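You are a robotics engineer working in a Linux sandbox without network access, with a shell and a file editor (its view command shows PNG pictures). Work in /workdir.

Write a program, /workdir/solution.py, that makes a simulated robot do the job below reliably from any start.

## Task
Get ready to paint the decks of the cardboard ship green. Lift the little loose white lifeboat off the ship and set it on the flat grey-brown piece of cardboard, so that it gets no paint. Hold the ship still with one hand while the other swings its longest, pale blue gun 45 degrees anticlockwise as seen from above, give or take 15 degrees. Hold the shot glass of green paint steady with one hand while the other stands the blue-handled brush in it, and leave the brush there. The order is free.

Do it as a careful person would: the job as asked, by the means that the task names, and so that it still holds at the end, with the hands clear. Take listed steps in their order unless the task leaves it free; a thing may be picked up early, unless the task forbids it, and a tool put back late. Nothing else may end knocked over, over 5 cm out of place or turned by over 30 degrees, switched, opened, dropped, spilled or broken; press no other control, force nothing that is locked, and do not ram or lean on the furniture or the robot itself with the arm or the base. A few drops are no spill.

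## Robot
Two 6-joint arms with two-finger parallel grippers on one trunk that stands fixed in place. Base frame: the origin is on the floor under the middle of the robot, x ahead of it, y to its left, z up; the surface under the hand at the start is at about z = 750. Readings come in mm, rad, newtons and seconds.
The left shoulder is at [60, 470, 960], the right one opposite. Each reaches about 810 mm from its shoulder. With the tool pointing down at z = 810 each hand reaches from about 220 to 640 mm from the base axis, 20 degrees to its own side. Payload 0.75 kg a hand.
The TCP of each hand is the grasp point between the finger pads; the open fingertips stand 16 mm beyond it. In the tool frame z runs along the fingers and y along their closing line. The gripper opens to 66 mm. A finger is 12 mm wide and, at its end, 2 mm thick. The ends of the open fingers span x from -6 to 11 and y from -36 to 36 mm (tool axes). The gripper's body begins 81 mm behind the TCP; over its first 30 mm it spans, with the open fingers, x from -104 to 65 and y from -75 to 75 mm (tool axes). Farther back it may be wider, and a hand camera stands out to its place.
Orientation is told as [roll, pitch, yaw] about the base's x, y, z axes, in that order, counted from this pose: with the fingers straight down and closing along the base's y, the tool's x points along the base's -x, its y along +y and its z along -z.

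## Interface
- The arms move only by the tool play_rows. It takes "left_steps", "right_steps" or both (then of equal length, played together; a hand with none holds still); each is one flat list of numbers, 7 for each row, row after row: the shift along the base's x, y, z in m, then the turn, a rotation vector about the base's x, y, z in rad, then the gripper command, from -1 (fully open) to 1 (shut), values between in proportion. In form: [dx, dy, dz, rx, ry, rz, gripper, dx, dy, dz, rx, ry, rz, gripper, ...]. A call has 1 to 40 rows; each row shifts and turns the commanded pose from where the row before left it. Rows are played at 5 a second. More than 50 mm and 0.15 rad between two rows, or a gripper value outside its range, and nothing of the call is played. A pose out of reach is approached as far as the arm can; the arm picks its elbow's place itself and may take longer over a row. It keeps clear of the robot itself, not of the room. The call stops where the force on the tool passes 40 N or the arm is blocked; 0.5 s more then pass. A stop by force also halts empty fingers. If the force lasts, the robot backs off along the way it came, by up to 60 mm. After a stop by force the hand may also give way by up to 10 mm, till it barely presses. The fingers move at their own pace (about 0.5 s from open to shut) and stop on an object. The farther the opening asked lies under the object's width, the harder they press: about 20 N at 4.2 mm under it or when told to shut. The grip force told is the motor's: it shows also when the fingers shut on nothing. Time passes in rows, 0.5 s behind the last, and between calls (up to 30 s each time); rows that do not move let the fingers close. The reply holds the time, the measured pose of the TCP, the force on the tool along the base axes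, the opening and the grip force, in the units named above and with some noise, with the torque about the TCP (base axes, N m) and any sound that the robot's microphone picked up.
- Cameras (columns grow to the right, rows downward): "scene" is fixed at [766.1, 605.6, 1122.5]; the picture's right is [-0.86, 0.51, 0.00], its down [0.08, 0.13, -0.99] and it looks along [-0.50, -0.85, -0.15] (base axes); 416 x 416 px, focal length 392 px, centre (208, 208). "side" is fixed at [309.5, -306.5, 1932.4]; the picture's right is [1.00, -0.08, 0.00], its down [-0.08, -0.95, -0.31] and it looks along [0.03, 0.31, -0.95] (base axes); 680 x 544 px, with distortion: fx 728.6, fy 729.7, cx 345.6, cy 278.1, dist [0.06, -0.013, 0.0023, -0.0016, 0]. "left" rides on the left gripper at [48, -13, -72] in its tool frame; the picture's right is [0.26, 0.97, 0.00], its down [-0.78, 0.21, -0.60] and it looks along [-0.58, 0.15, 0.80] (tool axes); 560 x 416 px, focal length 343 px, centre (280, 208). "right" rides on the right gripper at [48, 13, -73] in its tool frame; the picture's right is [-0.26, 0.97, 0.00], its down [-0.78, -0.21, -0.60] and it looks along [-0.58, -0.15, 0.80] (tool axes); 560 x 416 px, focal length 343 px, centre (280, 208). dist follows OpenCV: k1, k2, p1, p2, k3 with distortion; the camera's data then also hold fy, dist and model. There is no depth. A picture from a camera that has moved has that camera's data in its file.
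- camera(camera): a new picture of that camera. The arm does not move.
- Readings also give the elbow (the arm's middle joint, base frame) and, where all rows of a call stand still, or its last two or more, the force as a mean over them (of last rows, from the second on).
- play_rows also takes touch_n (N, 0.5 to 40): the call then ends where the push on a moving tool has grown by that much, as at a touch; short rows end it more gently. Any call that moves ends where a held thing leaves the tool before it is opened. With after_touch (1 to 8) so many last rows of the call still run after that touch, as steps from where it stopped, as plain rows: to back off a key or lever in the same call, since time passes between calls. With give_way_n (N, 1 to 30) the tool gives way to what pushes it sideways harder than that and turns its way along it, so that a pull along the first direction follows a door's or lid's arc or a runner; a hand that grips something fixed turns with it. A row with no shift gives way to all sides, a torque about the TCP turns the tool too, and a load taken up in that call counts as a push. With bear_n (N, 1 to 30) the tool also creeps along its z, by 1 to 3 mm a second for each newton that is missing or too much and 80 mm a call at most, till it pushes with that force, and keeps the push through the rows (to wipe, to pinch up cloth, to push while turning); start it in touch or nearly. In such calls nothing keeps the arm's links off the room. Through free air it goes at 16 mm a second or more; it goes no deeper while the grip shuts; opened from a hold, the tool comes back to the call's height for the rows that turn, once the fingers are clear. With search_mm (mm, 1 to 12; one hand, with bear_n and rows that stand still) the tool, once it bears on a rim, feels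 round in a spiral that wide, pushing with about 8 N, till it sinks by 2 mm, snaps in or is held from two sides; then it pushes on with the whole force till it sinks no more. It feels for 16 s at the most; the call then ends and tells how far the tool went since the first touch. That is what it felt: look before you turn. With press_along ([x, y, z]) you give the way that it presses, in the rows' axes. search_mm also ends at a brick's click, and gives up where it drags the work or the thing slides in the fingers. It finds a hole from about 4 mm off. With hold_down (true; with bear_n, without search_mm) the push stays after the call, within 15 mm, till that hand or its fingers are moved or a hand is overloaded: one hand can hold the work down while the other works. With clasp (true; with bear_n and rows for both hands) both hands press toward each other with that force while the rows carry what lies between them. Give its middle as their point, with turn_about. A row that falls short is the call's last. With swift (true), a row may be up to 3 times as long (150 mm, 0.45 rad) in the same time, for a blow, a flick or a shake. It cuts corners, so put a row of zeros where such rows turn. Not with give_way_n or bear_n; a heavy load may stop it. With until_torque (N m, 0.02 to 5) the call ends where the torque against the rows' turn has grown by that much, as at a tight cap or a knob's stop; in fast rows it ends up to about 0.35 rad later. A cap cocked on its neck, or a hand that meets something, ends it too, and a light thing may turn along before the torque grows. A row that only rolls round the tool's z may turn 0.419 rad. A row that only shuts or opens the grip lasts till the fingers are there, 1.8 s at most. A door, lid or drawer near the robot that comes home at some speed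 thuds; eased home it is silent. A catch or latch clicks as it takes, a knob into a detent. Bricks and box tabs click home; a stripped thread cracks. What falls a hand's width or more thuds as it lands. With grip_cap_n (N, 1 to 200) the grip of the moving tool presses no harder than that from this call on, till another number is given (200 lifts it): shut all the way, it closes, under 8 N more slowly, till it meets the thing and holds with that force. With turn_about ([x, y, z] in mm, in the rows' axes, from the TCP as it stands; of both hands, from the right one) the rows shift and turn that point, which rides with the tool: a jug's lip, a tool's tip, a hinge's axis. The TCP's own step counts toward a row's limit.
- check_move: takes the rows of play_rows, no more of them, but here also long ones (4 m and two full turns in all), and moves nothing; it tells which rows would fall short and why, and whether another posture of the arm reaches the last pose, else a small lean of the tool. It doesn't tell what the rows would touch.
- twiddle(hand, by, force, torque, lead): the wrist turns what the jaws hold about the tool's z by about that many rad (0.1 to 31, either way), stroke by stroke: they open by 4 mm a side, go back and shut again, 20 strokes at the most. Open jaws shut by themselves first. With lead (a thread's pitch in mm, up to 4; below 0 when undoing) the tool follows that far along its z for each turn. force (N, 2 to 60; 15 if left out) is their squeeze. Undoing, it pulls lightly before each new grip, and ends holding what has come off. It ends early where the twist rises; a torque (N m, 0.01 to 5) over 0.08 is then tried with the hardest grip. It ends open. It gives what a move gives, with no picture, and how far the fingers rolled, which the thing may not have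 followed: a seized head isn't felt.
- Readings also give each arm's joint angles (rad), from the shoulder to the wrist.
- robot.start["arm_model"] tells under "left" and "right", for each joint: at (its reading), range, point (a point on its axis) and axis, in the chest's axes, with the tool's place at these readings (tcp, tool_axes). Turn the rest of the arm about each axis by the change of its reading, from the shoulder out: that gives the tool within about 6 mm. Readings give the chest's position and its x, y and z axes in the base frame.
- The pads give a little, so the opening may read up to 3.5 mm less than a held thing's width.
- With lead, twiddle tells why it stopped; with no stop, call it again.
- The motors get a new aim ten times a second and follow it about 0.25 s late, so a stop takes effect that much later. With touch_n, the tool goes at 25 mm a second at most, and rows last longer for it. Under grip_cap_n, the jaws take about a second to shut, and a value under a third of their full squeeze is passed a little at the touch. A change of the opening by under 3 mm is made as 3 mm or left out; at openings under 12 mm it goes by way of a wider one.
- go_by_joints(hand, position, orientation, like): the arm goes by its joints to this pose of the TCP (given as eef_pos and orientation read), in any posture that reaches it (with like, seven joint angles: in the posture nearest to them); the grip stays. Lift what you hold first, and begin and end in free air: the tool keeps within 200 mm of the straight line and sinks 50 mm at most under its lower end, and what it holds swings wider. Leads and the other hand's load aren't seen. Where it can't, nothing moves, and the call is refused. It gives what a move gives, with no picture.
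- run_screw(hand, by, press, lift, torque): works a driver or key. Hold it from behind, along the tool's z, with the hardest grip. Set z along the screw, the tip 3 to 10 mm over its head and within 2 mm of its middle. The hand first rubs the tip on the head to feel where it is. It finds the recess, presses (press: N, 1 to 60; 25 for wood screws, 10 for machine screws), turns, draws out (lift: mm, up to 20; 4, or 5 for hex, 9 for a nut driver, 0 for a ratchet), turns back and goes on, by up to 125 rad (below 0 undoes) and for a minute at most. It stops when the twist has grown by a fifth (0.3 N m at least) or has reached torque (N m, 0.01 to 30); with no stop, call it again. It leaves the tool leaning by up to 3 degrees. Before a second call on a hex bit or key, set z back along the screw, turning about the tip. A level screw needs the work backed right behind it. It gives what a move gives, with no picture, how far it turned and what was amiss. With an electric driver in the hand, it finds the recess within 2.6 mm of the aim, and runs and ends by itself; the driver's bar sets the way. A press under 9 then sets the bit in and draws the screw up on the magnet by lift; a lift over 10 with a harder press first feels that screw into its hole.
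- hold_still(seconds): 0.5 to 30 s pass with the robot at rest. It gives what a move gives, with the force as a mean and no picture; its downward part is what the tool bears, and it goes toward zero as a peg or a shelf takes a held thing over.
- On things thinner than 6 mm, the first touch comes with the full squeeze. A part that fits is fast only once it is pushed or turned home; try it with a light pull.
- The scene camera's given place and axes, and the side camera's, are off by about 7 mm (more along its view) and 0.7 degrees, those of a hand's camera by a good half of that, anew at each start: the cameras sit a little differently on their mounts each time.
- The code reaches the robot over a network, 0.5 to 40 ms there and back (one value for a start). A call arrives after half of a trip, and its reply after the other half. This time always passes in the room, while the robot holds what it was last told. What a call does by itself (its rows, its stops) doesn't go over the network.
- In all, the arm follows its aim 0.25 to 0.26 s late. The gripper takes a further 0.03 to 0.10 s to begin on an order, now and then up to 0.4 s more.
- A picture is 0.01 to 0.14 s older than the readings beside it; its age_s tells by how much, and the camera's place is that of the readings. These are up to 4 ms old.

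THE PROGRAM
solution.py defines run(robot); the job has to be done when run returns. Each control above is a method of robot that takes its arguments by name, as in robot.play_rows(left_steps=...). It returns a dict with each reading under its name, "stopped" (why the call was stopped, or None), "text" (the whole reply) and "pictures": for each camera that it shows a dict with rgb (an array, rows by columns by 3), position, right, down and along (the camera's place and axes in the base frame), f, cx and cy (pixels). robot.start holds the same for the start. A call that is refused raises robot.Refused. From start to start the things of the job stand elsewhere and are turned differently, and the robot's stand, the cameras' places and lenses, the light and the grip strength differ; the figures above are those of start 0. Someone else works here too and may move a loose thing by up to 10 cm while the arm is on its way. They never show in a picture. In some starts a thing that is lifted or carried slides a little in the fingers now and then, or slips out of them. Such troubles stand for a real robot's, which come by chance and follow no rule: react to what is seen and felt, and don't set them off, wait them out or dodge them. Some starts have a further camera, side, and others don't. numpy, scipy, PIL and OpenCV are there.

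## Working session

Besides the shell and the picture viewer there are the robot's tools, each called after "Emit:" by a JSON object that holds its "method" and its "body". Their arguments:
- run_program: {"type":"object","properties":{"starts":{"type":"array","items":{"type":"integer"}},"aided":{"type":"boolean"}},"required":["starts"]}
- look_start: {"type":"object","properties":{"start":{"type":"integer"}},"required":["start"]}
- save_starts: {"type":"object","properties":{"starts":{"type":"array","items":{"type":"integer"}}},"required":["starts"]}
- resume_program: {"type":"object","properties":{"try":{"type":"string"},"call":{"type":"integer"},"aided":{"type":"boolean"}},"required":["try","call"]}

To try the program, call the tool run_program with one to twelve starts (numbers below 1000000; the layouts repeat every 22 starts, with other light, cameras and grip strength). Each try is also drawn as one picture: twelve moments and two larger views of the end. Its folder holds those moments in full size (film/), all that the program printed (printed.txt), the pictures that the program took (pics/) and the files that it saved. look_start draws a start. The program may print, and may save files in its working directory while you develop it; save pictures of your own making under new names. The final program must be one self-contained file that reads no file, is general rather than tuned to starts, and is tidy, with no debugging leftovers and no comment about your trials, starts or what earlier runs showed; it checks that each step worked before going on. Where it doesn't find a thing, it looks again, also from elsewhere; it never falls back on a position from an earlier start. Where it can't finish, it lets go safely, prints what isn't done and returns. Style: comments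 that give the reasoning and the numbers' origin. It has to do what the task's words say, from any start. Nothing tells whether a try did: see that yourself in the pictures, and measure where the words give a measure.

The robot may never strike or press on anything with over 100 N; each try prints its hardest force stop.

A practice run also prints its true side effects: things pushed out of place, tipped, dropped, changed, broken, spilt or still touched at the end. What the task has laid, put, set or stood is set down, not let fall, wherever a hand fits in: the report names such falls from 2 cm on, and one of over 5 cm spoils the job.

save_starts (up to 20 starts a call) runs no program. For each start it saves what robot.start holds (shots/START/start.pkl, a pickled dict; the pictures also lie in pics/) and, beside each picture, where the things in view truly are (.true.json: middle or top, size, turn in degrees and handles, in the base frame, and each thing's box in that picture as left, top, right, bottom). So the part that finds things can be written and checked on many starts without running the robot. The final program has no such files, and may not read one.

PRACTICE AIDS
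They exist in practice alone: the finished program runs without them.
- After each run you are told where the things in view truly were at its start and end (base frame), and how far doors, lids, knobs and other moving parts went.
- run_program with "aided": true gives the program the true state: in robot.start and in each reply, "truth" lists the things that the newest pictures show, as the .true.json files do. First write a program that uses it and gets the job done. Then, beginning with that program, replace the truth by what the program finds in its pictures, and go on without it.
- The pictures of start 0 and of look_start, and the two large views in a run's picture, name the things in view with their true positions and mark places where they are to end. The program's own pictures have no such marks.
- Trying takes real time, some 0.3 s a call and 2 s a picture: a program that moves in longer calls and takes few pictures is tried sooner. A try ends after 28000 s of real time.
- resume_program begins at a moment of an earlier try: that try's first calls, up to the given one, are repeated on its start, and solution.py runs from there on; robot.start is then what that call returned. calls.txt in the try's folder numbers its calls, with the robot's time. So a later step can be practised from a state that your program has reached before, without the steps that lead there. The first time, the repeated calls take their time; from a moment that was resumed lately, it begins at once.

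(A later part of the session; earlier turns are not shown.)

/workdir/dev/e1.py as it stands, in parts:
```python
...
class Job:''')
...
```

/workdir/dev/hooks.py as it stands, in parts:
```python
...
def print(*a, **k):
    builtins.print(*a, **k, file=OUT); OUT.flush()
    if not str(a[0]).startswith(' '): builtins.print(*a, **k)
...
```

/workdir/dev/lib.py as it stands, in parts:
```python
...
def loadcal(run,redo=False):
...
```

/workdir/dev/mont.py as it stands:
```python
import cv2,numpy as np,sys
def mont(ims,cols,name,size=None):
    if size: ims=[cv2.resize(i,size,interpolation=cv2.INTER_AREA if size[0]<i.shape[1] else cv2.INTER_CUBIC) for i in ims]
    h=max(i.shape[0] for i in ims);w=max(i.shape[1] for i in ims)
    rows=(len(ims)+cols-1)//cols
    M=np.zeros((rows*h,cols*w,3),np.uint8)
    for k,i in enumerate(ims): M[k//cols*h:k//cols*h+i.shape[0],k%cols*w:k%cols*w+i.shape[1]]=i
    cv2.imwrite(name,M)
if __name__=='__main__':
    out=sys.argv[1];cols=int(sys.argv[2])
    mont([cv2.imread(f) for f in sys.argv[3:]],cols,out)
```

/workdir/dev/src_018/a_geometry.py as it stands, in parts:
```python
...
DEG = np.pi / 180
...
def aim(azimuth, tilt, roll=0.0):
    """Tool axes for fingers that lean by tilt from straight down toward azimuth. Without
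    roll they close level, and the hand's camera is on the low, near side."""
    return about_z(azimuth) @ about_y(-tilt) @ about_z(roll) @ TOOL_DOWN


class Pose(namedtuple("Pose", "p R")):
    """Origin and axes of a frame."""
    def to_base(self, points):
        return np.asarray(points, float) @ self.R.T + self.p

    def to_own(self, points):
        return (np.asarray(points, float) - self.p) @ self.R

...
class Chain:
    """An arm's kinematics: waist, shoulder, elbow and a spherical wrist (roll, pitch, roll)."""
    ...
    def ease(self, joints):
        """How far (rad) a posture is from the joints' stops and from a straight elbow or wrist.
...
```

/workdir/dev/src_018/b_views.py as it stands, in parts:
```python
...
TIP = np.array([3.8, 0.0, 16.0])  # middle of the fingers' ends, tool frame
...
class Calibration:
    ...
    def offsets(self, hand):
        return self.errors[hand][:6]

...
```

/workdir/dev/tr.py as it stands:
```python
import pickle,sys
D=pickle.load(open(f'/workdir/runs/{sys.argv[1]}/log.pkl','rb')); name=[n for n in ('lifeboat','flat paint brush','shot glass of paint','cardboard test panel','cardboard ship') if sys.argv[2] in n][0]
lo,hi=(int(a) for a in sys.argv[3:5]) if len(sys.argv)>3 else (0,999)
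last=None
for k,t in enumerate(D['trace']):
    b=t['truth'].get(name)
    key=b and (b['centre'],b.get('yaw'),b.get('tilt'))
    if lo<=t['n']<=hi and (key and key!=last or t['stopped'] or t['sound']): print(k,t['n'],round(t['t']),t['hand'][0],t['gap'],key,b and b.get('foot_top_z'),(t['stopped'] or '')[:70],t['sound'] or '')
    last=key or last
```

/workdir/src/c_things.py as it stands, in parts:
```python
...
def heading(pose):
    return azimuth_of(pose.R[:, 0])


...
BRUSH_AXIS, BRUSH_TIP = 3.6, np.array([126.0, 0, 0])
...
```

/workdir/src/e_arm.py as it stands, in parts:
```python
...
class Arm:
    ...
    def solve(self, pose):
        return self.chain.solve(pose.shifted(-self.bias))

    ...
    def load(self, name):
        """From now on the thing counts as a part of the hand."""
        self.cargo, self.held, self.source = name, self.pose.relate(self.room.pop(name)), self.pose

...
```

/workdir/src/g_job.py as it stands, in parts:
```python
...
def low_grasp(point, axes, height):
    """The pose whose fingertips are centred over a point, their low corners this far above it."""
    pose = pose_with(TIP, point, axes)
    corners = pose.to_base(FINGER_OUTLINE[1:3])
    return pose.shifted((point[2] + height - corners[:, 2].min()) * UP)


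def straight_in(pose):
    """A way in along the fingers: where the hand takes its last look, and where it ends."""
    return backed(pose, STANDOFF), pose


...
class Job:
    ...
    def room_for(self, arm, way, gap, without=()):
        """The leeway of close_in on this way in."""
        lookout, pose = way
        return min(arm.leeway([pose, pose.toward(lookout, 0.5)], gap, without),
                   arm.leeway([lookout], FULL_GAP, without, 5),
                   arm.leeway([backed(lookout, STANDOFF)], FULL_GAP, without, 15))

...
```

Emit:
{"method": "run_program", "body": {"starts": [0,1,2,3,4,5,6,7], "aided": true}}

```text
start 0: the program ran to its end; ended at 488 s after 305 calls; force stops 0; side effects: none; picture: runs/019_start0/film.png
truly, at the start (base frame, mm): lifeboat middle [570.0, -118.0, 806.0], turned -90.0 degrees; cardboard test panel middle [235.0, 43.0, 751.0], turned -88.0 degrees; cardboard ship middle [585.0, 34.0, 843.0], turned -96.0 degrees; gun turret middle [593.0, 121.0, 849.0], turned to 0.0 degrees (shut 0.0, open 70.0); shot glass of paint middle [416.0, 53.0, 775.0], turned -105.0 degrees; flat paint brush middle [459.0, -113.0, 754.0], turned 83.0 degrees; dryer switch middle [565.0, -716.0, 800.0], slid to -0.0 (shut 0.0, open 22.0); red flag middle [584.0, 12.0, 938.0], turned -96.0 degrees; red paint pot cap middle [560.0, -515.0, 798.0], turned -90.0 degrees; round paint brush middle [465.0, -496.0, 753.0], turned 88.0 degrees; hair dryer middle [586.0, -673.0, 778.0], turned -90.0 degrees; red paint pot middle [560.0, -515.0, 775.0], turned -90.0 degrees
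truly, at the end (base frame, mm): lifeboat middle [235.0, 42.0, 757.0], turned -55.0 degrees; cardboard test panel middle [238.0, 46.0, 751.0], turned -88.0 degrees; cardboard ship middle [583.0, 45.0, 843.0], turned -96.0 degrees; gun turret middle [582.0, 128.0, 849.0], turned to 44.9 degrees (shut 0.0, open 70.0); shot glass of paint middle [415.0, 53.0, 775.0], turned -105.0 degrees; flat paint brush middle [365.0, 32.0, 867.0], turned 24.0 degrees; round paint brush middle [465.0, -496.0, 753.0], turned 88.0 degrees; red paint pot cap middle [560.0, -515.0, 798.0], turned -90.0 degrees; empty shot glass middle [540.0, -425.0, 775.0], turned -90.0 degrees; red paint pot middle [560.0, -515.0, 775.0], turned -90.0 degrees; sponge middle [505.0, -325.0, 766.0]
truly, parts that move: gun turret turns from 0 (shut) to 70 (open) degrees: 0 at the start, 0 to 44.9 on the way, 44.9 at the end; dryer switch slides from 0 (shut) to 22 (open) mm: -0 at the start, -0 to -0 on the way, -0 at the end; lamp arm turns from 0 (shut) to 35 (open) degrees: 0 at the start, 0 to 0 on the way, 0 at the end
Slip lifeboat [ 576.8 -101.   824.7]
Trouble: simulated slip
Slip brush [436.  -14.8 924.9]
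Trouble: simulated slip
All three steps are done and checked.

start 1: the program ran to its end; ended at 368 s after 222 calls; force stops 0; side effects: none; picture: runs/019_start1/film.png
truly, at the start (base frame, mm): lifeboat middle [570.0, -168.0, 806.0], turned -90.0 degrees; cardboard test panel middle [295.0, -187.0, 751.0], turned -91.0 degrees; cardboard ship middle [585.0, -16.0, 843.0], turned -96.0 degrees; gun turret middle [593.0, 71.0, 849.0], turned to 0.0 degrees (shut 0.0, open 70.0); shot glass of paint middle [409.0, 24.0, 775.0], turned -75.0 degrees; flat paint brush middle [429.0, -181.0, 754.0], turned 87.0 degrees; red flag middle [584.0, -38.0, 938.0], turned -96.0 degrees; sponge middle [505.0, -375.0, 766.0]
truly, at the end (base frame, mm): lifeboat middle [291.0, -187.0, 757.0], turned -70.0 degrees; cardboard test panel middle [295.0, -187.0, 751.0], turned -91.0 degrees; cardboard ship middle [585.0, -15.0, 843.0], turned -95.0 degrees; gun turret middle [582.0, 68.0, 849.0], turned to 46.5 degrees (shut 0.0, open 70.0); shot glass of paint middle [412.0, 23.0, 775.0], turned -74.0 degrees; flat paint brush middle [377.0, 67.0, 863.0], turned -52.0 degrees; round paint brush middle [465.0, -546.0, 753.0], turned 88.0 degrees; red paint pot cap middle [560.0, -565.0, 798.0], turned -90.0 degrees; sponge middle [505.0, -375.0, 766.0]; empty shot glass middle [540.0, -475.0, 775.0], turned -90.0 degrees; red paint pot middle [560.0, -565.0, 775.0], turned -90.0 degrees
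truly, parts that move: gun turret turns from 0 (shut) to 70 (open) degrees: 0 at the start, 0 to 46.5 on the way, 46.5 at the end; lamp arm turns from 0 (shut) to 35 (open) degrees: 0 at the start, 0 to 0 on the way, 0 at the end
Slip lifeboat [ 472.1 -179.8  836.6]
Trouble: simulated slip
Slip brush [406.5   8.6 910.4]
Trouble: simulated slip
All three steps are done and checked.

start 2: the program ran to its end; ended at 472 s after 287 calls; force stops 0; side effects: none; picture: runs/019_start2/film.png
truly, at the start (base frame, mm): lifeboat middle [570.0, -118.0, 806.0], turned -90.0 degrees; cardboard test panel middle [256.0, 12.0, 751.0], turned 101.0 degrees; cardboard ship middle [585.0, 34.0, 843.0], turned -96.0 degrees; gun turret middle [593.0, 121.0, 849.0], turned to 0.0 degrees (shut 0.0, open 70.0); shot glass of paint middle [391.0, 107.0, 775.0], turned 154.0 degrees; flat paint brush middle [327.0, -146.0, 754.0], turned 3.0 degrees; red flag middle [584.0, 12.0, 938.0], turned -96.0 degrees
truly, at the end (base frame, mm): lifeboat middle [255.0, 11.0, 757.0], turned -56.0 degrees; cardboard test panel middle [256.0, 12.0, 751.0], turned 101.0 degrees; cardboard ship middle [586.0, 33.0, 843.0], turned -96.0 degrees; gun turret middle [584.0, 117.0, 849.0], turned to 44.2 degrees (shut 0.0, open 70.0); shot glass of paint middle [395.0, 107.0, 775.0], turned 154.0 degrees; flat paint brush middle [344.0, 101.0, 869.0], turned 2.0 degrees; round paint brush middle [465.0, -496.0, 753.0], turned 88.0 degrees; red paint pot cap middle [560.0, -515.0, 798.0], turned -90.0 degrees; empty shot glass middle [540.0, -425.0, 775.0], turned -90.0 degrees; red paint pot middle [560.0, -515.0, 775.0], turned -90.0 degrees; sponge middle [505.0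, -325.0, 766.0]
truly, parts that move: gun turret turns from 0 (shut) to 70 (open) degrees: 0 at the start, -0.1 to 44.3 on the way, 44.2 at the end; lamp arm turns from 0 (shut) to 35 (open) degrees: 0 at the start, 0 to 0 on the way, 0 at the end
Slip lifeboat [251.8  10.1 796.5]
Trouble: simulated slip
Slip brush [368.9  90.4 882.7]
Trouble: simulated slip
All three steps are done and checked.

start 3: the program ran to its end; ended at 508 s after 309 calls; force stops 0; side effects: none; picture: runs/019_start3/film.png
truly, at the start (base frame, mm): lifeboat middle [570.0, -218.0, 806.0], turned -90.0 degrees; cardboard test panel middle [239.0, -58.0, 751.0], turned -139.0 degrees; cardboard ship middle [585.0, -66.0, 843.0], turned -96.0 degrees; gun turret middle [593.0, 21.0, 849.0], turned to 0.0 degrees (shut 0.0, open 70.0); shot glass of paint middle [425.0, 103.0, 775.0], turned 3.0 degrees; flat paint brush middle [408.0, -245.0, 754.0], turned 73.0 degrees; red flag middle [584.0, -88.0, 938.0], turned -96.0 degrees
truly, at the end (base frame, mm): lifeboat middle [240.0, -55.0, 757.0], turned -52.0 degrees; cardboard test panel middle [240.0, -56.0, 751.0], turned -139.0 degrees; cardboard ship middle [585.0, -66.0, 843.0], turned -96.0 degrees; gun turret middle [583.0, 18.0, 849.0], turned to 43.9 degrees (shut 0.0, open 70.0); shot glass of paint middle [428.0, 102.0, 775.0], turned 3.0 degrees; flat paint brush middle [375.0, 96.0, 867.0], turned 6.0 degrees; sponge middle [505.0, -425.0, 766.0]; round paint brush middle [465.0, -596.0, 753.0], turned 88.0 degrees; empty shot glass middle [540.0, -525.0, 775.0], turned -90.0 degrees; red paint pot cap middle [560.0, -615.0, 798.0], turned -90.0 degrees; red paint pot middle [560.0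, -615.0, 775.0], turned -90.0 degrees
truly, parts that move: gun turret turns from 0 (shut) to 70 (open) degrees: 0 at the start, 0 to 43.9 on the way, 43.9 at the end; lamp arm turns from 0 (shut) to 35 (open) degrees: 0 at the start, 0 to 0 on the way, 0 at the end
Slip lifeboat [ 486.6 -218.7  791.1]
Trouble: simulated slip
Slip brush [433.7  99.6 912.1]
Trouble: simulated slip
All three steps are done and checked.

start 4: the program ran to its end; ended at 623 s after 385 calls; force stops 0; side effects: lifeboat was dropped, not set down; lifeboat doesn't lie flat; picture: runs/019_start4/film.png
truly, at the start (base frame, mm): lifeboat middle [520.0, -118.0, 806.0], turned -90.0 degrees; cardboard test panel middle [243.0, 2.0, 751.0], turned -168.0 degrees; cardboard ship middle [535.0, 34.0, 843.0], turned -96.0 degrees; gun turret middle [543.0, 121.0, 849.0], turned to 0.0 degrees (shut 0.0, open 70.0); shot glass of paint middle [383.0, 68.0, 775.0], turned -61.0 degrees; flat paint brush middle [387.0, -131.0, 754.0], turned -81.0 degrees; red flag middle [534.0, 12.0, 938.0], turned -96.0 degrees; sponge middle [455.0, -325.0, 766.0]
truly, at the end (base frame, mm): lifeboat middle [458.0, -131.0, 756.0], turned -90.0 degrees; cardboard test panel middle [243.0, 2.0, 751.0], turned -168.0 degrees; cardboard ship middle [534.0, 35.0, 843.0], turned -97.0 degrees; gun turret middle [534.0, 119.0, 849.0], turned to 43.8 degrees (shut 0.0, open 70.0); shot glass of paint middle [385.0, 68.0, 775.0], turned -61.0 degrees; flat paint brush middle [277.0, 153.0, 754.0], turned -88.0 degrees; round paint brush middle [415.0, -496.0, 753.0], turned 88.0 degrees; red paint pot cap middle [510.0, -515.0, 798.0], turned -90.0 degrees; empty shot glass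 middle [490.0, -425.0, 775.0], turned -90.0 degrees; red paint pot middle [510.0, -515.0, 775.0], turned -90.0 degrees; sponge middle [455.0, -325.0, 766.0]; lamp arm middle [634.0, 418.0, 1353.0], turned to 0.0 degrees (shut 0.0, open 35.0); grey paint pot cap middle [620.0, -500.0, 798.0], turned -90.0 degrees; rinse jar middle [590.0, -360.0, 792.0], turned -90.0 degrees; grey paint pot middle [620.0, -500.0, 775.0], turned -90.0 degrees
truly, parts that move: gun turret turns from 0 (shut) to 70 (open) degrees: 0 at the start, -0.1 to 43.8 on the way, 43.8 at the end; lamp arm turns from 0 (shut) to 35 (open) degrees: 0 at the start, 0 to 0 on the way, 0 at the end
Slip lifeboat [ 435.3 -133.6  840.3]
Trouble: simulated slip
Trouble: the lifeboat is not to be seen
Trouble: the lifeboat is not to be seen
Trouble: the lifeboat is not to be seen
Slip brush [379.6  53.9 974. ]
Trouble: simulated slip
Trouble in letting go: the right arm was stopped (stopped in row 5 (right hand): the held thing left the tool; the commanded pose is now the measured one)
Trouble: the brush is not to be seen
Trouble: there is no room to grasp the brush
Trouble: there is no room to grasp the brush
Not done: the lifeboat is not on the cardboard; the brush does not stand in the glass.

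start 5: the program ran to its end; ended at 384 s after 235 calls; force stops 0; side effects: none; picture: runs/019_start5/film.png
truly, at the start (base frame, mm): lifeboat middle [520.0, -118.0, 806.0], turned -90.0 degrees; cardboard test panel middle [270.0, -147.0, 751.0], turned -169.0 degrees; cardboard ship middle [535.0, 34.0, 843.0], turned -96.0 degrees; gun turret middle [543.0, 121.0, 849.0], turned to 0.0 degrees (shut 0.0, open 70.0); shot glass of paint middle [336.0, 113.0, 775.0], turned -11.0 degrees; flat paint brush middle [409.0, -113.0, 754.0], turned 83.0 degrees; red flag middle [534.0, 12.0, 938.0], turned -96.0 degrees; sponge middle [455.0, -325.0, 766.0]
truly, at the end (base frame, mm): lifeboat middle [272.0, -144.0, 757.0], turned -71.0 degrees; cardboard test panel middle [271.0, -145.0, 751.0], turned -169.0 degrees; cardboard ship middle [536.0, 34.0, 843.0], turned -96.0 degrees; gun turret middle [534.0, 118.0, 849.0], turned to 43.0 degrees (shut 0.0, open 70.0); shot glass of paint middle [340.0, 118.0, 775.0], turned -12.0 degrees; flat paint brush middle [362.0, 67.0, 865.0], turned 112.0 degrees; round paint brush middle [415.0, -496.0, 753.0], turned 88.0 degrees; red paint pot cap middle [510.0, -515.0, 798.0], turned -90.0 degrees; empty shot glass middle [490.0, -425.0, 775.0], turned -90.0 degrees; red paint pot middle [510.0, -515.0, 775.0], turned -90.0 degrees; sponge middle [455.0, -325.0, 766.0]; dryer switch middle [515.0, -716.0, 800.0], slid to -0.0 (shut 0.0, open 22.0); grey paint pot cap middle [620.0, -500.0, 798.0], turned -90.0 degrees; rinse jar middle [590.0, -360.0, 792.0], turned -90.0 degrees
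truly, parts that move: gun turret turns from 0 (shut) to 70 (open) degrees: 0 at the start, 0 to 43 on the way, 43 at the end; dryer switch slides from 0 (shut) to 22 (open) mm: -0 at the start, -0 to -0 on the way, -0 at the end; lamp arm turns from 0 (shut) to 35 (open) degrees: 0 at the start, 0 to 0 on the way, 0 at the end
Slip lifeboat [ 526.6 -120.   825.4]
Trouble: simulated slip
Slip brush [319.5  85.1 879.9]
Trouble: simulated slip
All three steps are done and checked.

start 6: the program ran to its end; ended at 414 s after 257 calls; force stops 0; side effects: none; picture: runs/019_start6/film.png
truly, at the start (base frame, mm): lifeboat middle [520.0, -168.0, 806.0], turned -90.0 degrees; cardboard test panel middle [233.0, -1.0, 751.0], turned -168.0 degrees; cardboard ship middle [535.0, -16.0, 843.0], turned -96.0 degrees; gun turret middle [543.0, 71.0, 849.0], turned to 0.0 degrees (shut 0.0, open 70.0); shot glass of paint middle [357.0, 138.0, 775.0], turned -162.0 degrees; flat paint brush middle [409.0, -163.0, 754.0], turned 83.0 degrees; red flag middle [534.0, -38.0, 938.0], turned -96.0 degrees; sponge middle [455.0, -375.0, 766.0]
truly, at the end (base frame, mm): lifeboat middle [236.0, 5.0, 757.0], turned -50.0 degrees; cardboard test panel middle [233.0, -1.0, 751.0], turned -168.0 degrees; cardboard ship middle [536.0, -16.0, 843.0], turned -96.0 degrees; gun turret middle [534.0, 68.0, 849.0], turned to 43.7 degrees (shut 0.0, open 70.0); shot glass of paint middle [363.0, 141.0, 775.0], turned -164.0 degrees; flat paint brush middle [309.0, 159.0, 864.0], turned -18.0 degrees; round paint brush middle [415.0, -546.0, 753.0], turned 88.0 degrees; red paint pot cap middle [510.0, -565.0, 798.0], turned -90.0 degrees; empty shot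 glass middle [490.0, -475.0, 775.0], turned -90.0 degrees; sponge middle [455.0, -375.0, 766.0]; red paint pot middle [510.0, -565.0, 775.0], turned -90.0 degrees; rinse jar middle [590.0, -410.0, 792.0], turned -90.0 degrees; grey paint pot cap middle [620.0, -550.0, 798.0], turned -90.0 degrees
truly, parts that move: gun turret turns from 0 (shut) to 70 (open) degrees: 0 at the start, -0.3 to 43.7 on the way, 43.7 at the end; lamp arm turns from 0 (shut) to 35 (open) degrees: 0 at the start, 0 to 0 on the way, 0 at the end
Slip lifeboat [ 439.3 -219.7  792.9]
Trouble: simulated slip
Slip brush [ 412.5 -156.8  802.9]
Trouble: simulated slip
Trouble: the right arm was stopped (stopped in row 3 (right hand): the held thing left the tool; the commanded pose is now the measured one)
All three steps are done and checked.

start 7: the program ran to its end; ended at 327 s after 199 calls; force stops 1, the hardest at 41 N; side effects: none; picture: runs/019_start7/film.png
truly, at the start (base frame, mm): lifeboat middle [520.0, -168.0, 806.0], turned -90.0 degrees; cardboard test panel middle [229.0, -161.0, 751.0], turned 0.0 degrees; cardboard ship middle [535.0, -16.0, 843.0], turned -96.0 degrees; gun turret middle [543.0, 71.0, 849.0], turned to 0.0 degrees (shut 0.0, open 70.0); shot glass of paint middle [330.0, -27.0, 775.0], turned 86.0 degrees; flat paint brush middle [342.0, -274.0, 754.0], turned -3.0 degrees; red flag middle [534.0, -38.0, 938.0], turned -96.0 degrees; sponge middle [455.0, -375.0, 766.0]
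truly, at the end (base frame, mm): lifeboat middle [230.0, -159.0, 757.0], turned -58.0 degrees; cardboard test panel middle [229.0, -161.0, 751.0], turned 0.0 degrees; cardboard ship middle [537.0, -16.0, 843.0], turned -95.0 degrees; gun turret middle [534.0, 68.0, 849.0], turned to 45.6 degrees (shut 0.0, open 70.0); shot glass of paint middle [330.0, -27.0, 775.0], turned 86.0 degrees; flat paint brush middle [402.0, -279.0, 754.0], turned 1.0 degrees; round paint brush middle [415.0, -546.0, 753.0], turned 88.0 degrees; red paint pot cap middle [510.0, -565.0, 798.0], turned -90.0 degrees; empty shot glass middle [490.0, -475.0, 775.0], turned -90.0 degrees; sponge middle [455.0, -375.0, 766.0]; red paint pot middle [510.0, -565.0, 775.0], turned -90.0 degrees; rinse jar middle [590.0, -410.0, 792.0], turned -90.0 degrees; grey paint pot cap middle [620.0, -550.0, 798.0], turned -90.0 degrees; lamp arm middle [634.0, 369.0, 1353.0], turned to 0.0 degrees (shut 0.0, open 35.0)
truly, parts that move: gun turret turns from 0 (shut) to 70 (open) degrees: 0 at the start, -0.1 to 45.7 on the way, 45.6 at the end; lamp arm turns from 0 (shut) to 35 (open) degrees: 0 at the start, 0 to 0 on the way, 0 at the end
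Slip lifeboat [ 516.6 -176.9  835.8]
Trouble: simulated slip
Trouble: the right arm was stopped (stopped in row 6 (right hand): the force on the tool passed its limit at 41 N (the readings are from after the stop); the commanded pose is now the measured one)
Trouble: there is no room to grasp the brush
Trouble: there is no room to grasp the brush
Trouble: there is no room to grasp the brush
Not done: the brush does not stand in the glass.
```

```bash
cd /workdir; tail -22 runs/019_start7/dev.txt | cut -c1-150; python dev/tr.py 019_start7 brush 20 40 | cut -c1-200; tail -12 runs/019_start7/calls.txt | cut -c1-200
```

```text
 hold lifeboat 14.5
 approach right [-1.1 -0.8 -0.9] bias [-0.4 -0.1 -0.6]
 16:lifeboat f0.56 f0.88 f0.63 d[0.4 2.1] 1
 16:panel s0.74 s0.73 d[-2.  1.] 0
 17:ship f0.64 d[ 0.3 -0.3] 0
 18:tower f0.83 d[-0. -1.] 0
 approach right [ 0.2 -0.4  0.3] bias [0. 0. 0.]
 hold ship 22.3
 19:gun f0.36 s0.38 f0.18 f0.74 f0.74 d[ 1.2 -3. ] -1
 approach left [-0.   0.3 -0.9] bias [-0. -0. -0.]
 20:gun f0.53 s0.58 f0.23 f0.61 f0.61 d[0. 0.] 1
 21:brush s0.68 f0.69 f0.86 d[1.2 0.6] 0
 22:brush s0.72 f0.65 f0.60 d[59.4 -4.9] -0
 23:brush s0.69 f0.63 f0.56 d[0.3 0.3] 0
Trouble: the right arm was stopped (stopped in row 6 (right hand): the force on the tool passed its limit at 41 N (the readings are from after the sto
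 24:brush s0.58 f0.67 f0.71 d[0.8 2.8] 4
Trouble: there is no room to grasp the brush
 25:brush s0.60 f0.68 f0.73 d[0.2 0. ] 0
Trouble: there is no room to grasp the brush
 26:brush s0.57 f0.68 f0.74 d[-0.5 -0.3] 0
Trouble: there is no room to grasp the brush
Not done: the brush does not stand in the glass.
144 22 273 r 65.9 ([401.0, -282.0, 754.0], -4.0, 0) [749.0, 758.0]  
152 24 291 r 30.0 ([402.0, -279.0, 754.0], 1.0, 45) [746.0, 761.0]  
154 24 294 r 30.2 ([402.0, -279.0, 754.0], 1.0, 45) [746.0, 761.0] stopped in row 6 (right hand): the force on the tool passed its limit  
188 311.2 s camera
189 313.9 s play_rows
190 314.9 s play_rows
191 315.9 s hold_still
192 316.0 s camera
193 318.7 s play_rows
194 319.6 s play_rows
195 320.7 s hold_still
196 320.7 s camera
197 324.2 s play_rows
198 325.7 s play_rows
199 326.7 s play_rows
```

View /workdir/runs/019_start7/film.png

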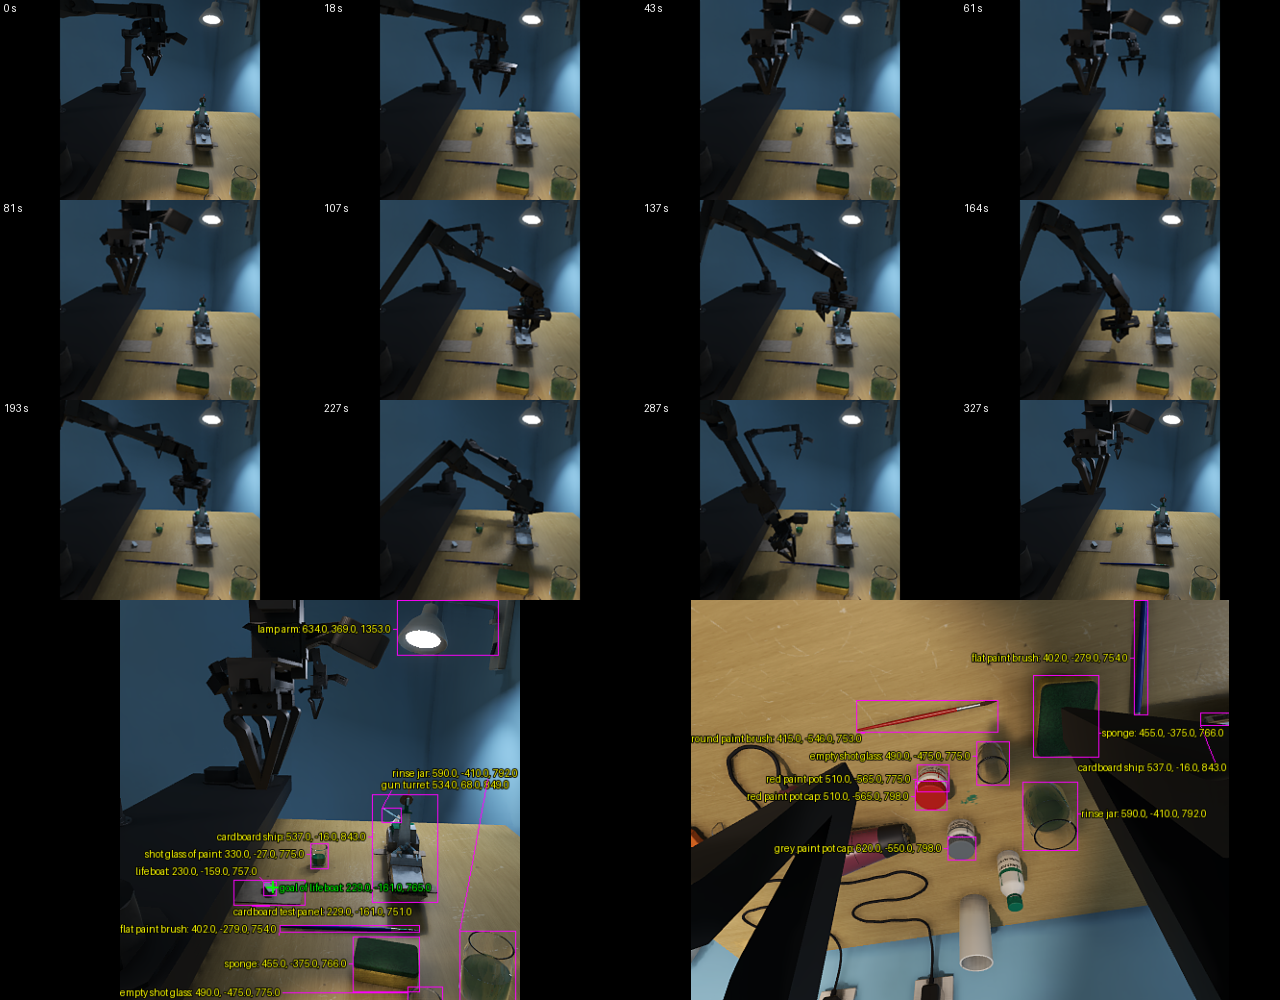

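```bash
cd /workdir/dev; cat > w1.py <<'E'
from lib import *
cal,V,D=loadcal('019_start7'); L=D['log']
class RB: start=dict(D['start']); Refused=KeyError
job=Job(RB); job.eyes.calibration=cal
for a in job.arms: a.calibration=cal
job.left.reading=[t for t in D['trace'] if t['hand']=='left'][-1]['reading']
arm=job.right
for k in (23,24,25):
    job.room.update({n:Pose(*p) for n,p in L[k]['room'].items()})
    b=job.room['brush']; print(k,b.p,heading(b)/DEG,'ship',job.room['ship'].to_own(b.p))
    for along in (10,-10,30,-35,45):
        out=[]
        for tilt in (25,32,18,10):
            lo,pose=straight_in(low_grasp(b.to_base([along,0,-BRUSH_AXIS]),aim(heading(b),tilt*DEG),0.8))
            out.append(f"{job.room_for(arm,(lo,pose),30,['brush']):.1f}(e{100*arm.chain.ease(arm.solve(pose)):.0f})")
        print(along,*out)
for t in D['trace'][146:160]:
    p=arm.chain.pose(t['reading']+cal.offsets('right')); print(t['n'],round(t['t']),t['hand'],p.to_base(TIP),(t['reading']+cal.offsets('right'))/DEG,t['sag']/DEG,t['gap'])
print(arm.chain.limits/DEG,cal.table)
E
python w1.py
```

```text
23 [ 397.16 -286.88  754.77] -4.6311365545991325 ship [-280.81  108.37    2.93]
10 -17.3(e3) -17.6(e7) -16.5(e8) -15.2(e21)
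-10 -18.2(e3) -16.2(e9) -16.5(e7) -15.2(e19)
30 -16.5(e3) -16.7(e6) -16.2(e10) -15.2(e24)
-35 -8.9(e4) -3.5(e12) -13.9(e5) -15.6(e15)
45 -15.8(e4) -16.0(e5) -15.6(e12) -15.2(e27)
24 [ 397.53 -286.64  754.75] -4.6311365545991325 ship [-280.53  108.04    2.92]
10 -17.1(e3) -17.3(e7) -16.6(e8) -15.3(e21)
-10 -17.9(e3) -16.2(e9) -16.6(e7) -15.3(e19)
30 -16.2(e3) -16.4(e6) -15.9(e10) -15.3(e25)
-35 -9.1(e4) -3.8(e12) -14.0(e5) -15.3(e15)
45 -15.5(e4) -15.7(e5) -15.3(e12) -15.0(e27)
25 [ 398.52 -283.91  754.75] -0.21037885153303773 ship [-277.69  107.4     2.92]
10 -15.0(e-1) -15.6(e4) -14.3(e6) -13.6(e21)
-10 -17.4(e-1) -18.0(e6) -16.6(e4) -15.2(e18)
30 -12.5(e-0) -13.1(e2) -11.9(e8) -11.2(e24)
-35 -12.1(e-0) -6.8(e8) -16.0(e2) -15.4(e14)
45 -10.7(e0) -11.3(e1) -10.1(e10) -9.3(e27)
23 277 right [ 320.44 -280.19  817.95] [ 49.18   4.79 137.93 -43.85  30.47  90.56] [-1.65  2.55  1.71 -5.   -5.    5.  ] 65.9
23 278 right [ 318.06 -286.65  810.96] [ 51.73   5.67 141.61 -58.9   29.79 107.49] [-1.56  2.13  2.29 -5.   -5.    5.  ] 65.9
23 281 right [ 324.73 -293.22  776.72] [ 48.7   12.85 141.27 -67.67  25.16 114.8 ] [-1.49  2.35  2.36 -5.   -5.    5.  ] 65.9
23 282 right [ 325.02 -292.93  776.81] [ 48.69  12.87 141.18 -67.53  25.18 114.64] [-1.77  2.96  1.13 -5.   -4.47  5.  ] 65.9
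24 287 right [ 326.97 -292.48  776.6 ] [ 48.3   13.   140.99 -67.87  24.82 114.9 ] [-1.77  2.96  1.13 -5.   -4.47  5.  ] 30.0
24 289 right [ 338.67 -292.44  764.62] [ 46.92  16.7  139.01 -71.95  24.44 117.97] [-1.77  2.96  1.13 -5.   -4.47  5.  ] 30.0
24 291 right [ 341.84 -293.08  756.1 ] [ 46.18  18.64 138.62 -75.59  23.53 121.24] [-1.56  2.84  1.16 -5.   -4.2   5.  ] 30.0
24 293 right [ 344.47 -290.9   753.9 ] [ 46.33  19.52 137.96 -76.55  23.8  121.79] [-1.49  2.94  0.93 -5.   -3.65  5.  ] 29.4
24 294 right [ 346.66 -289.72  754.41] [ 46.14  19.63 137.31 -74.97  23.87 120.15] [-1.9   3.37  0.79 -5.   -3.45  5.  ] 30.2
24 296 right [ 347.1  -294.6   755.05] [ 45.82  19.47 137.54 -74.56  24.48 119.52] [-1.9   3.37  0.79 -5.   -3.45  5.  ] 48.9
24 298 right [ 328.79 -297.46  764.52] [ 46.98  15.58 140.17 -67.79  24.07 114.54] [-1.9   3.37  0.79 -5.   -3.45  5.  ] 50.2
24 300 right [ 314.98 -288.24  816.45] [ 51.93   4.93 139.91 -51.27  32.89  99.16] [-0.03 -0.15 -0.1   0.69  0.3  -0.85] 50.2
24 302 right [ 314.4  -288.62  816.43] [ 51.92   4.86 139.95 -50.99  32.93  99.  ] [ 0.1  -0.25  0.07  0.26  0.18 -0.18] 65.9
24 302 left [ 279.97 -474.73 1068.31] [ -6.5  -22.25 108.08   5.52  98.9   -3.39] [ 1.22  0.2   1.24 -1.02 -1.27  1.13] 65.9
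[[-175.  175.]
 [-104.   70.]
 [   2.  178.]
 [-175.  175.]
 [-105.  126.]
 [-175.  175.]] 751.1918412315953
```

```bash
cd /workdir/dev; cat > w2.py <<'E'
from lib import *
cal,V,D=loadcal('019_start7'); L=D['log']
ch=cal.chains['right']; print(cal.offsets('right')/DEG)
for t in D['trace'][134:150]:
    p=ch.pose(t['reading']+cal.offsets('right')); print(t['n'],round(t['t']),t['hand'],p.to_base(TIP),(t['reading'])/DEG,t['sag']/DEG,t['gap'])
rows=[]
for d in glob.glob('/workdir/runs/01[6-9]_start*'):
    T=pickle.load(open(d+'/log.pkl','rb'))['trace']
    for a,b in zip(T,T[1:]):
        if a['hand']==b['hand'] and b['sag'] is not None: rows.append([*a['reading']/DEG,*b['sag']/DEG,int(d.split('start')[1]),a['n']])
rows=np.array(rows)
for lo in range(10,130,5):
    r=rows[(rows[:,4]>=lo)&(rows[:,4]<lo+5)]
    if len(r): print(lo,len(r),'max|sag|',np.abs(r[:,6:12]).max(0),'n>4:',(np.abs(r[:,9:12]).max(1)>4).sum())
print(rows[np.abs(rows[:,9:12]).max(1)>4.5].round())
E
python w2.py
```

```text
[-1.56 -0.21  0.03  1.67  1.71 -0.37]
21 252 right [532.09 -88.02 903.94] [  24.39   38.71   83.82   80.38   51.14 -112.48] [-0.57  0.28 -0.21 -1.01  1.87 -0.38] 44.1
21 254 left [ 406.17 -363.24 1041.86] [ 13.33  -3.59  95.58   7.7   79.86 -13.86] [ 0.64 -0.7   0.08 -1.66 -1.19  1.14] 65.9
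21 256 left [ 278.33 -477.46 1074.98] [ -5.31 -23.57 107.84   3.45  96.96  -3.18] [ 0.75 -0.47  1.32 -1.34 -1.55  1.12] 65.9
21 258 right [ 416.17 -235.47  925.78] [ 20.38   5.81 114.7   41.74  45.75 -71.24] [-0.38  0.33 -0.01 -0.92  1.41 -0.92] 44.1
21 260 right [ 302.61 -368.92  903.24] [ 17.17 -21.65 142.34  11.54  41.64 -37.36] [-0.8   1.46  1.24  1.61  0.08 -2.68] 44.1
21 261 right [ 302.41 -369.02  903.04] [ 17.16 -21.67 142.4   11.56  41.6  -37.38] [-1.82  2.83  2.38  3.4  -2.91 -4.47] 44.1
22 264 right [ 302.25 -369.35  902.85] [ 16.98 -21.75 142.54  11.8   41.51 -37.85] [-1.82  2.83  2.38  3.4  -2.91 -4.47] 65.9
22 266 right [ 299.64 -363.89  864.73] [ 28.91 -12.67 141.94  -8.22  38.31   5.38] [-1.82  2.83  2.38  3.4  -2.91 -4.47] 65.9
22 269 right [ 314.68 -331.55  841.1 ] [ 39.32  -3.55 139.44 -24.3   33.71  45.86] [-2.4   2.53  1.65  4.11 -4.47 -4.45] 65.9
22 271 right [ 309.35 -285.12  813.77] [ 50.51   4.63 138.52 -40.34  29.27  85.49] [-2.04  1.9   2.11  1.6  -5.   -1.66] 65.9
22 273 right [ 322.01 -284.14  784.62] [ 48.65  11.28 138.11 -49.57  23.45  94.47] [-1.52  1.88  2.16 -4.19 -5.    4.74] 65.9
22 274 right [ 322.35 -283.86  784.72] [ 48.67  11.32 138.05 -49.65  23.48  94.56] [-1.65  2.55  1.71 -5.   -5.    5.  ] 65.9
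23 277 right [ 320.44 -280.19  817.95] [ 50.75   5.01 137.9  -45.52  28.76  90.93] [-1.65  2.55  1.71 -5.   -5.    5.  ] 65.9
23 278 right [ 318.06 -286.65  810.96] [ 53.3    5.88 141.58 -60.57  28.08 107.86] [-1.56  2.13  2.29 -5.   -5.    5.  ] 65.9
23 281 right [ 324.73 -293.22  776.72] [ 50.26  13.06 141.24 -69.33  23.45 115.17] [-1.49  2.35  2.36 -5.   -5.    5.  ] 65.9
23 282 right [ 325.02 -292.93  776.81] [ 50.25  13.08 141.15 -69.2   23.47 115.01] [-1.77  2.96  1.13 -5.   -4.47  5.  ] 65.9
15 26 max|sag| [0.6  0.57 1.6  2.34 2.07 2.65] n>4: 0
20 47 max|sag| [1.9  3.37 1.84 5.   5.   5.  ] n>4: 10
25 239 max|sag| [1.56 4.68 2.36 5.   5.   5.  ] n>4: 27
30 506 max|sag| [2.04 4.02 4.73 5.   5.   5.  ] n>4: 47
35 725 max|sag| [2.4  3.59 5.   5.   5.   5.  ] n>4: 34
40 898 max|sag| [1.82 2.9  5.   5.   5.   5.  ] n>4: 42
45 1038 max|sag| [1.38 3.31 5.   5.   5.   5.  ] n>4: 8
50 944 max|sag| [1.   3.22 5.   5.   4.66 5.  ] n>4: 11
55 505 max|sag| [1.22 4.35 5.   5.   5.   5.  ] n>4: 7
60 331 max|sag| [0.86 2.66 4.54 2.34 5.   2.97] n>4: 1
65 325 max|sag| [1.37 2.5  4.16 3.71 5.   5.  ] n>4: 3
70 142 max|sag| [1.28 2.97 4.35 2.24 5.   3.11] n>4: 3
75 534 max|sag| [1.32 3.01 5.   2.79 5.   2.9 ] n>4: 9
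80 641 max|sag| [1.29 3.03 5.   2.56 5.   3.11] n>4: 17
85 168 max|sag| [1.62 1.79 2.54 1.34 2.02 1.66] n>4: 0
90 139 max|sag| [1.53 2.   4.97 2.36 4.71 2.51] n>4: 5
95 460 max|sag| [1.31 3.62 5.   1.46 5.   1.95] n>4: 8
100 165 max|sag| [3.   3.94 5.   2.79 5.   3.29] n>4: 7
105 20 max|sag| [4.72 3.05 5.   3.91 4.69 5.  ] n>4: 3
110 170 max|sag| [1.62 4.94 5.   1.86 5.   1.98] n>4: 8
115 7 max|sag| [0.64 1.93 2.47 1.3  2.74 0.52] n>4: 0
[[ 48.  -8. 141. ...  -5.   5.  17.]
 [ 48.  -8. 141. ...  -5.   5.  17.]
 [ 43.  27.  92. ...  -5.   5.  25.]
 ...
 [ 27.  31. 111. ...  -5.   3.  27.]
 [ 27.  31. 111. ...  -5.   3.  27.]
 [ 27.  31. 111. ...  -5.   3.  27.]]
```

```bash
cd /workdir/dev; cat > w3.py <<'E'
from lib import *
np.set_printoptions(precision=0,threshold=100000)
import collections
for d in sorted(glob.glob('/workdir/runs/01[7-9]_start*')):
    D=pickle.load(open(d+'/log.pkl','rb')); T=D['trace']
    for h in ('right','left'):
        ch=Chain(D['start'],h); U=[t for t in T if t['hand']==h and t['sag'] is not None]; on=False
        for k in range(1,len(U)):
            big=np.abs(U[k]['sag'][2:]).max()>4*DEG
            if big and not on: print(d[14:],h[0],'n',U[k-1]['n'],'t',round(U[k-1]['t']),ch.pose(U[k-1]['reading']).p,U[k-1]['reading']/DEG,U[k]['sag']/DEG,U[k]['gap'])
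            on=big
E
python w3.py | head -70
```

```text
017_start28 r n 23 t 285 [372. 120. 911.] [50. 47. 69. 83. 43. 78.] [ 0. -1.  1.  4. -1. -4.] 6.5
017_start28 r n 24 t 291 [354. 115. 892.] [53. 44. 79. 95. 36. 56.] [ 0. -1.  1.  4. -0. -4.] 6.5
017_start35 r n 24 t 285 [373.  13. 948.] [ 44.  26. 100.  96.  40.  63.] [ 0. -1.  1.  4. -0. -4.] 6.6
018_start41 r n 24 t 295 [378. 134. 884.] [52. 50. 68. 87. 36. 58.] [-0. -2.  1.  4. -0. -4.] 6.3
019_start0 r n 26 t 337 [451. -59. 873.] [ 38.  34.  83.  36.  44. -25.] [-1.  1.  2.  5. -1. -5.] 6.6
019_start0 r n 26 t 368 [ 410.  -79. 1025.] [38. 21. 75. 30. 69. -0.] [ 1. -1.  4. -2. -4.  1.] 66.1
019_start0 r n 28 t 390 [412.  -8. 770.] [ 61.  49.  76. -39.  41.  76.] [ 1.  3. -3. -2.  2.  4.] 30.1
019_start2 r n 23 t 288 [391.  93. 899.] [47. 48. 68. 76. 49. 79.] [-0. -2.  2.  3. -1. -4.] 6.2
019_start2 r n 24 t 294 [374.  90. 883.] [49. 45. 78. 87. 42. 59.] [-0. -2.  2.  4. -1. -4.] 6.2
019_start2 r n 24 t 305 [322. -60. 927.] [ 56.  14. 103.   7.  38.  70.] [ 1.  1.  3. -5. -5.  5.] 6.2
019_start2 r n 31 t 462 [ 352. -286. 1049.] [ 13.  -4. 104.  36.  84.   2.] [ 1. -1.  5. -1. -5. -1.] 66.0
019_start3 r n 24 t 322 [ 460. -146.  999.] [ 29.  11.  99.  42.  41. -30.] [-1. -1.  2.  5. -0. -5.] 6.3
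019_start3 r n 25 t 355 [ 458. -157.  986.] [ 28.  10. 103.  45.  38. -42.] [-0. -1.  3.  4. -3. -4.] 5.5
019_start3 r n 26 t 395 [ 407. -249.  825.] [ 23.  19. 117.  34.  36. -76.] [-1.  0.  0.  4. -2. -4.] 65.5
019_start3 r n 28 t 443 [ 440. -202.  990.] [ 27.   3. 110.  34.  37. -73.] [-1. -0.  2.  4. -2. -4.] 6.2
019_start4 r n 51 t 495 [ 298. -134.  992.] [48. 13. 87. 14. 83. 16.] [ 1. -2.  4. -2. -5.  1.] 0.0
019_start5 r n 17 t 190 [ 241. -232.  871.] [ 48.  -8. 141.  15.  29. -37.] [-1.  5.  2.  5. -4. -5.] 65.9
019_start5 r n 25 t 322 [406. -47. 895.] [ 43.  27.  92.  37.  38. -21.] [-1.  1.  2.  5. -1. -5.] 6.2
019_start5 r n 27 t 373 [285. -11. 940.] [54. 21. 91. 32. 53.  5.] [ 0. -1.  3.  0. -5. -1.] 65.5
019_start6 r n 26 t 345 [433. -71. 914.] [ 38.  25.  93.  41.  39. -25.] [-1.  0.  2.  5. -0. -5.] 6.2
019_start6 r n 28 t 406 [294. -16. 932.] [ 59.  21.  88.  13.  53. -29.] [ 0. -2.  3.  1. -4. -0.] 66.0
019_start7 r n 21 t 260 [ 305. -366.  920.] [ 17. -22. 142.  12.  42. -37.] [-2.  3.  2.  3. -3. -4.] 44.1
```

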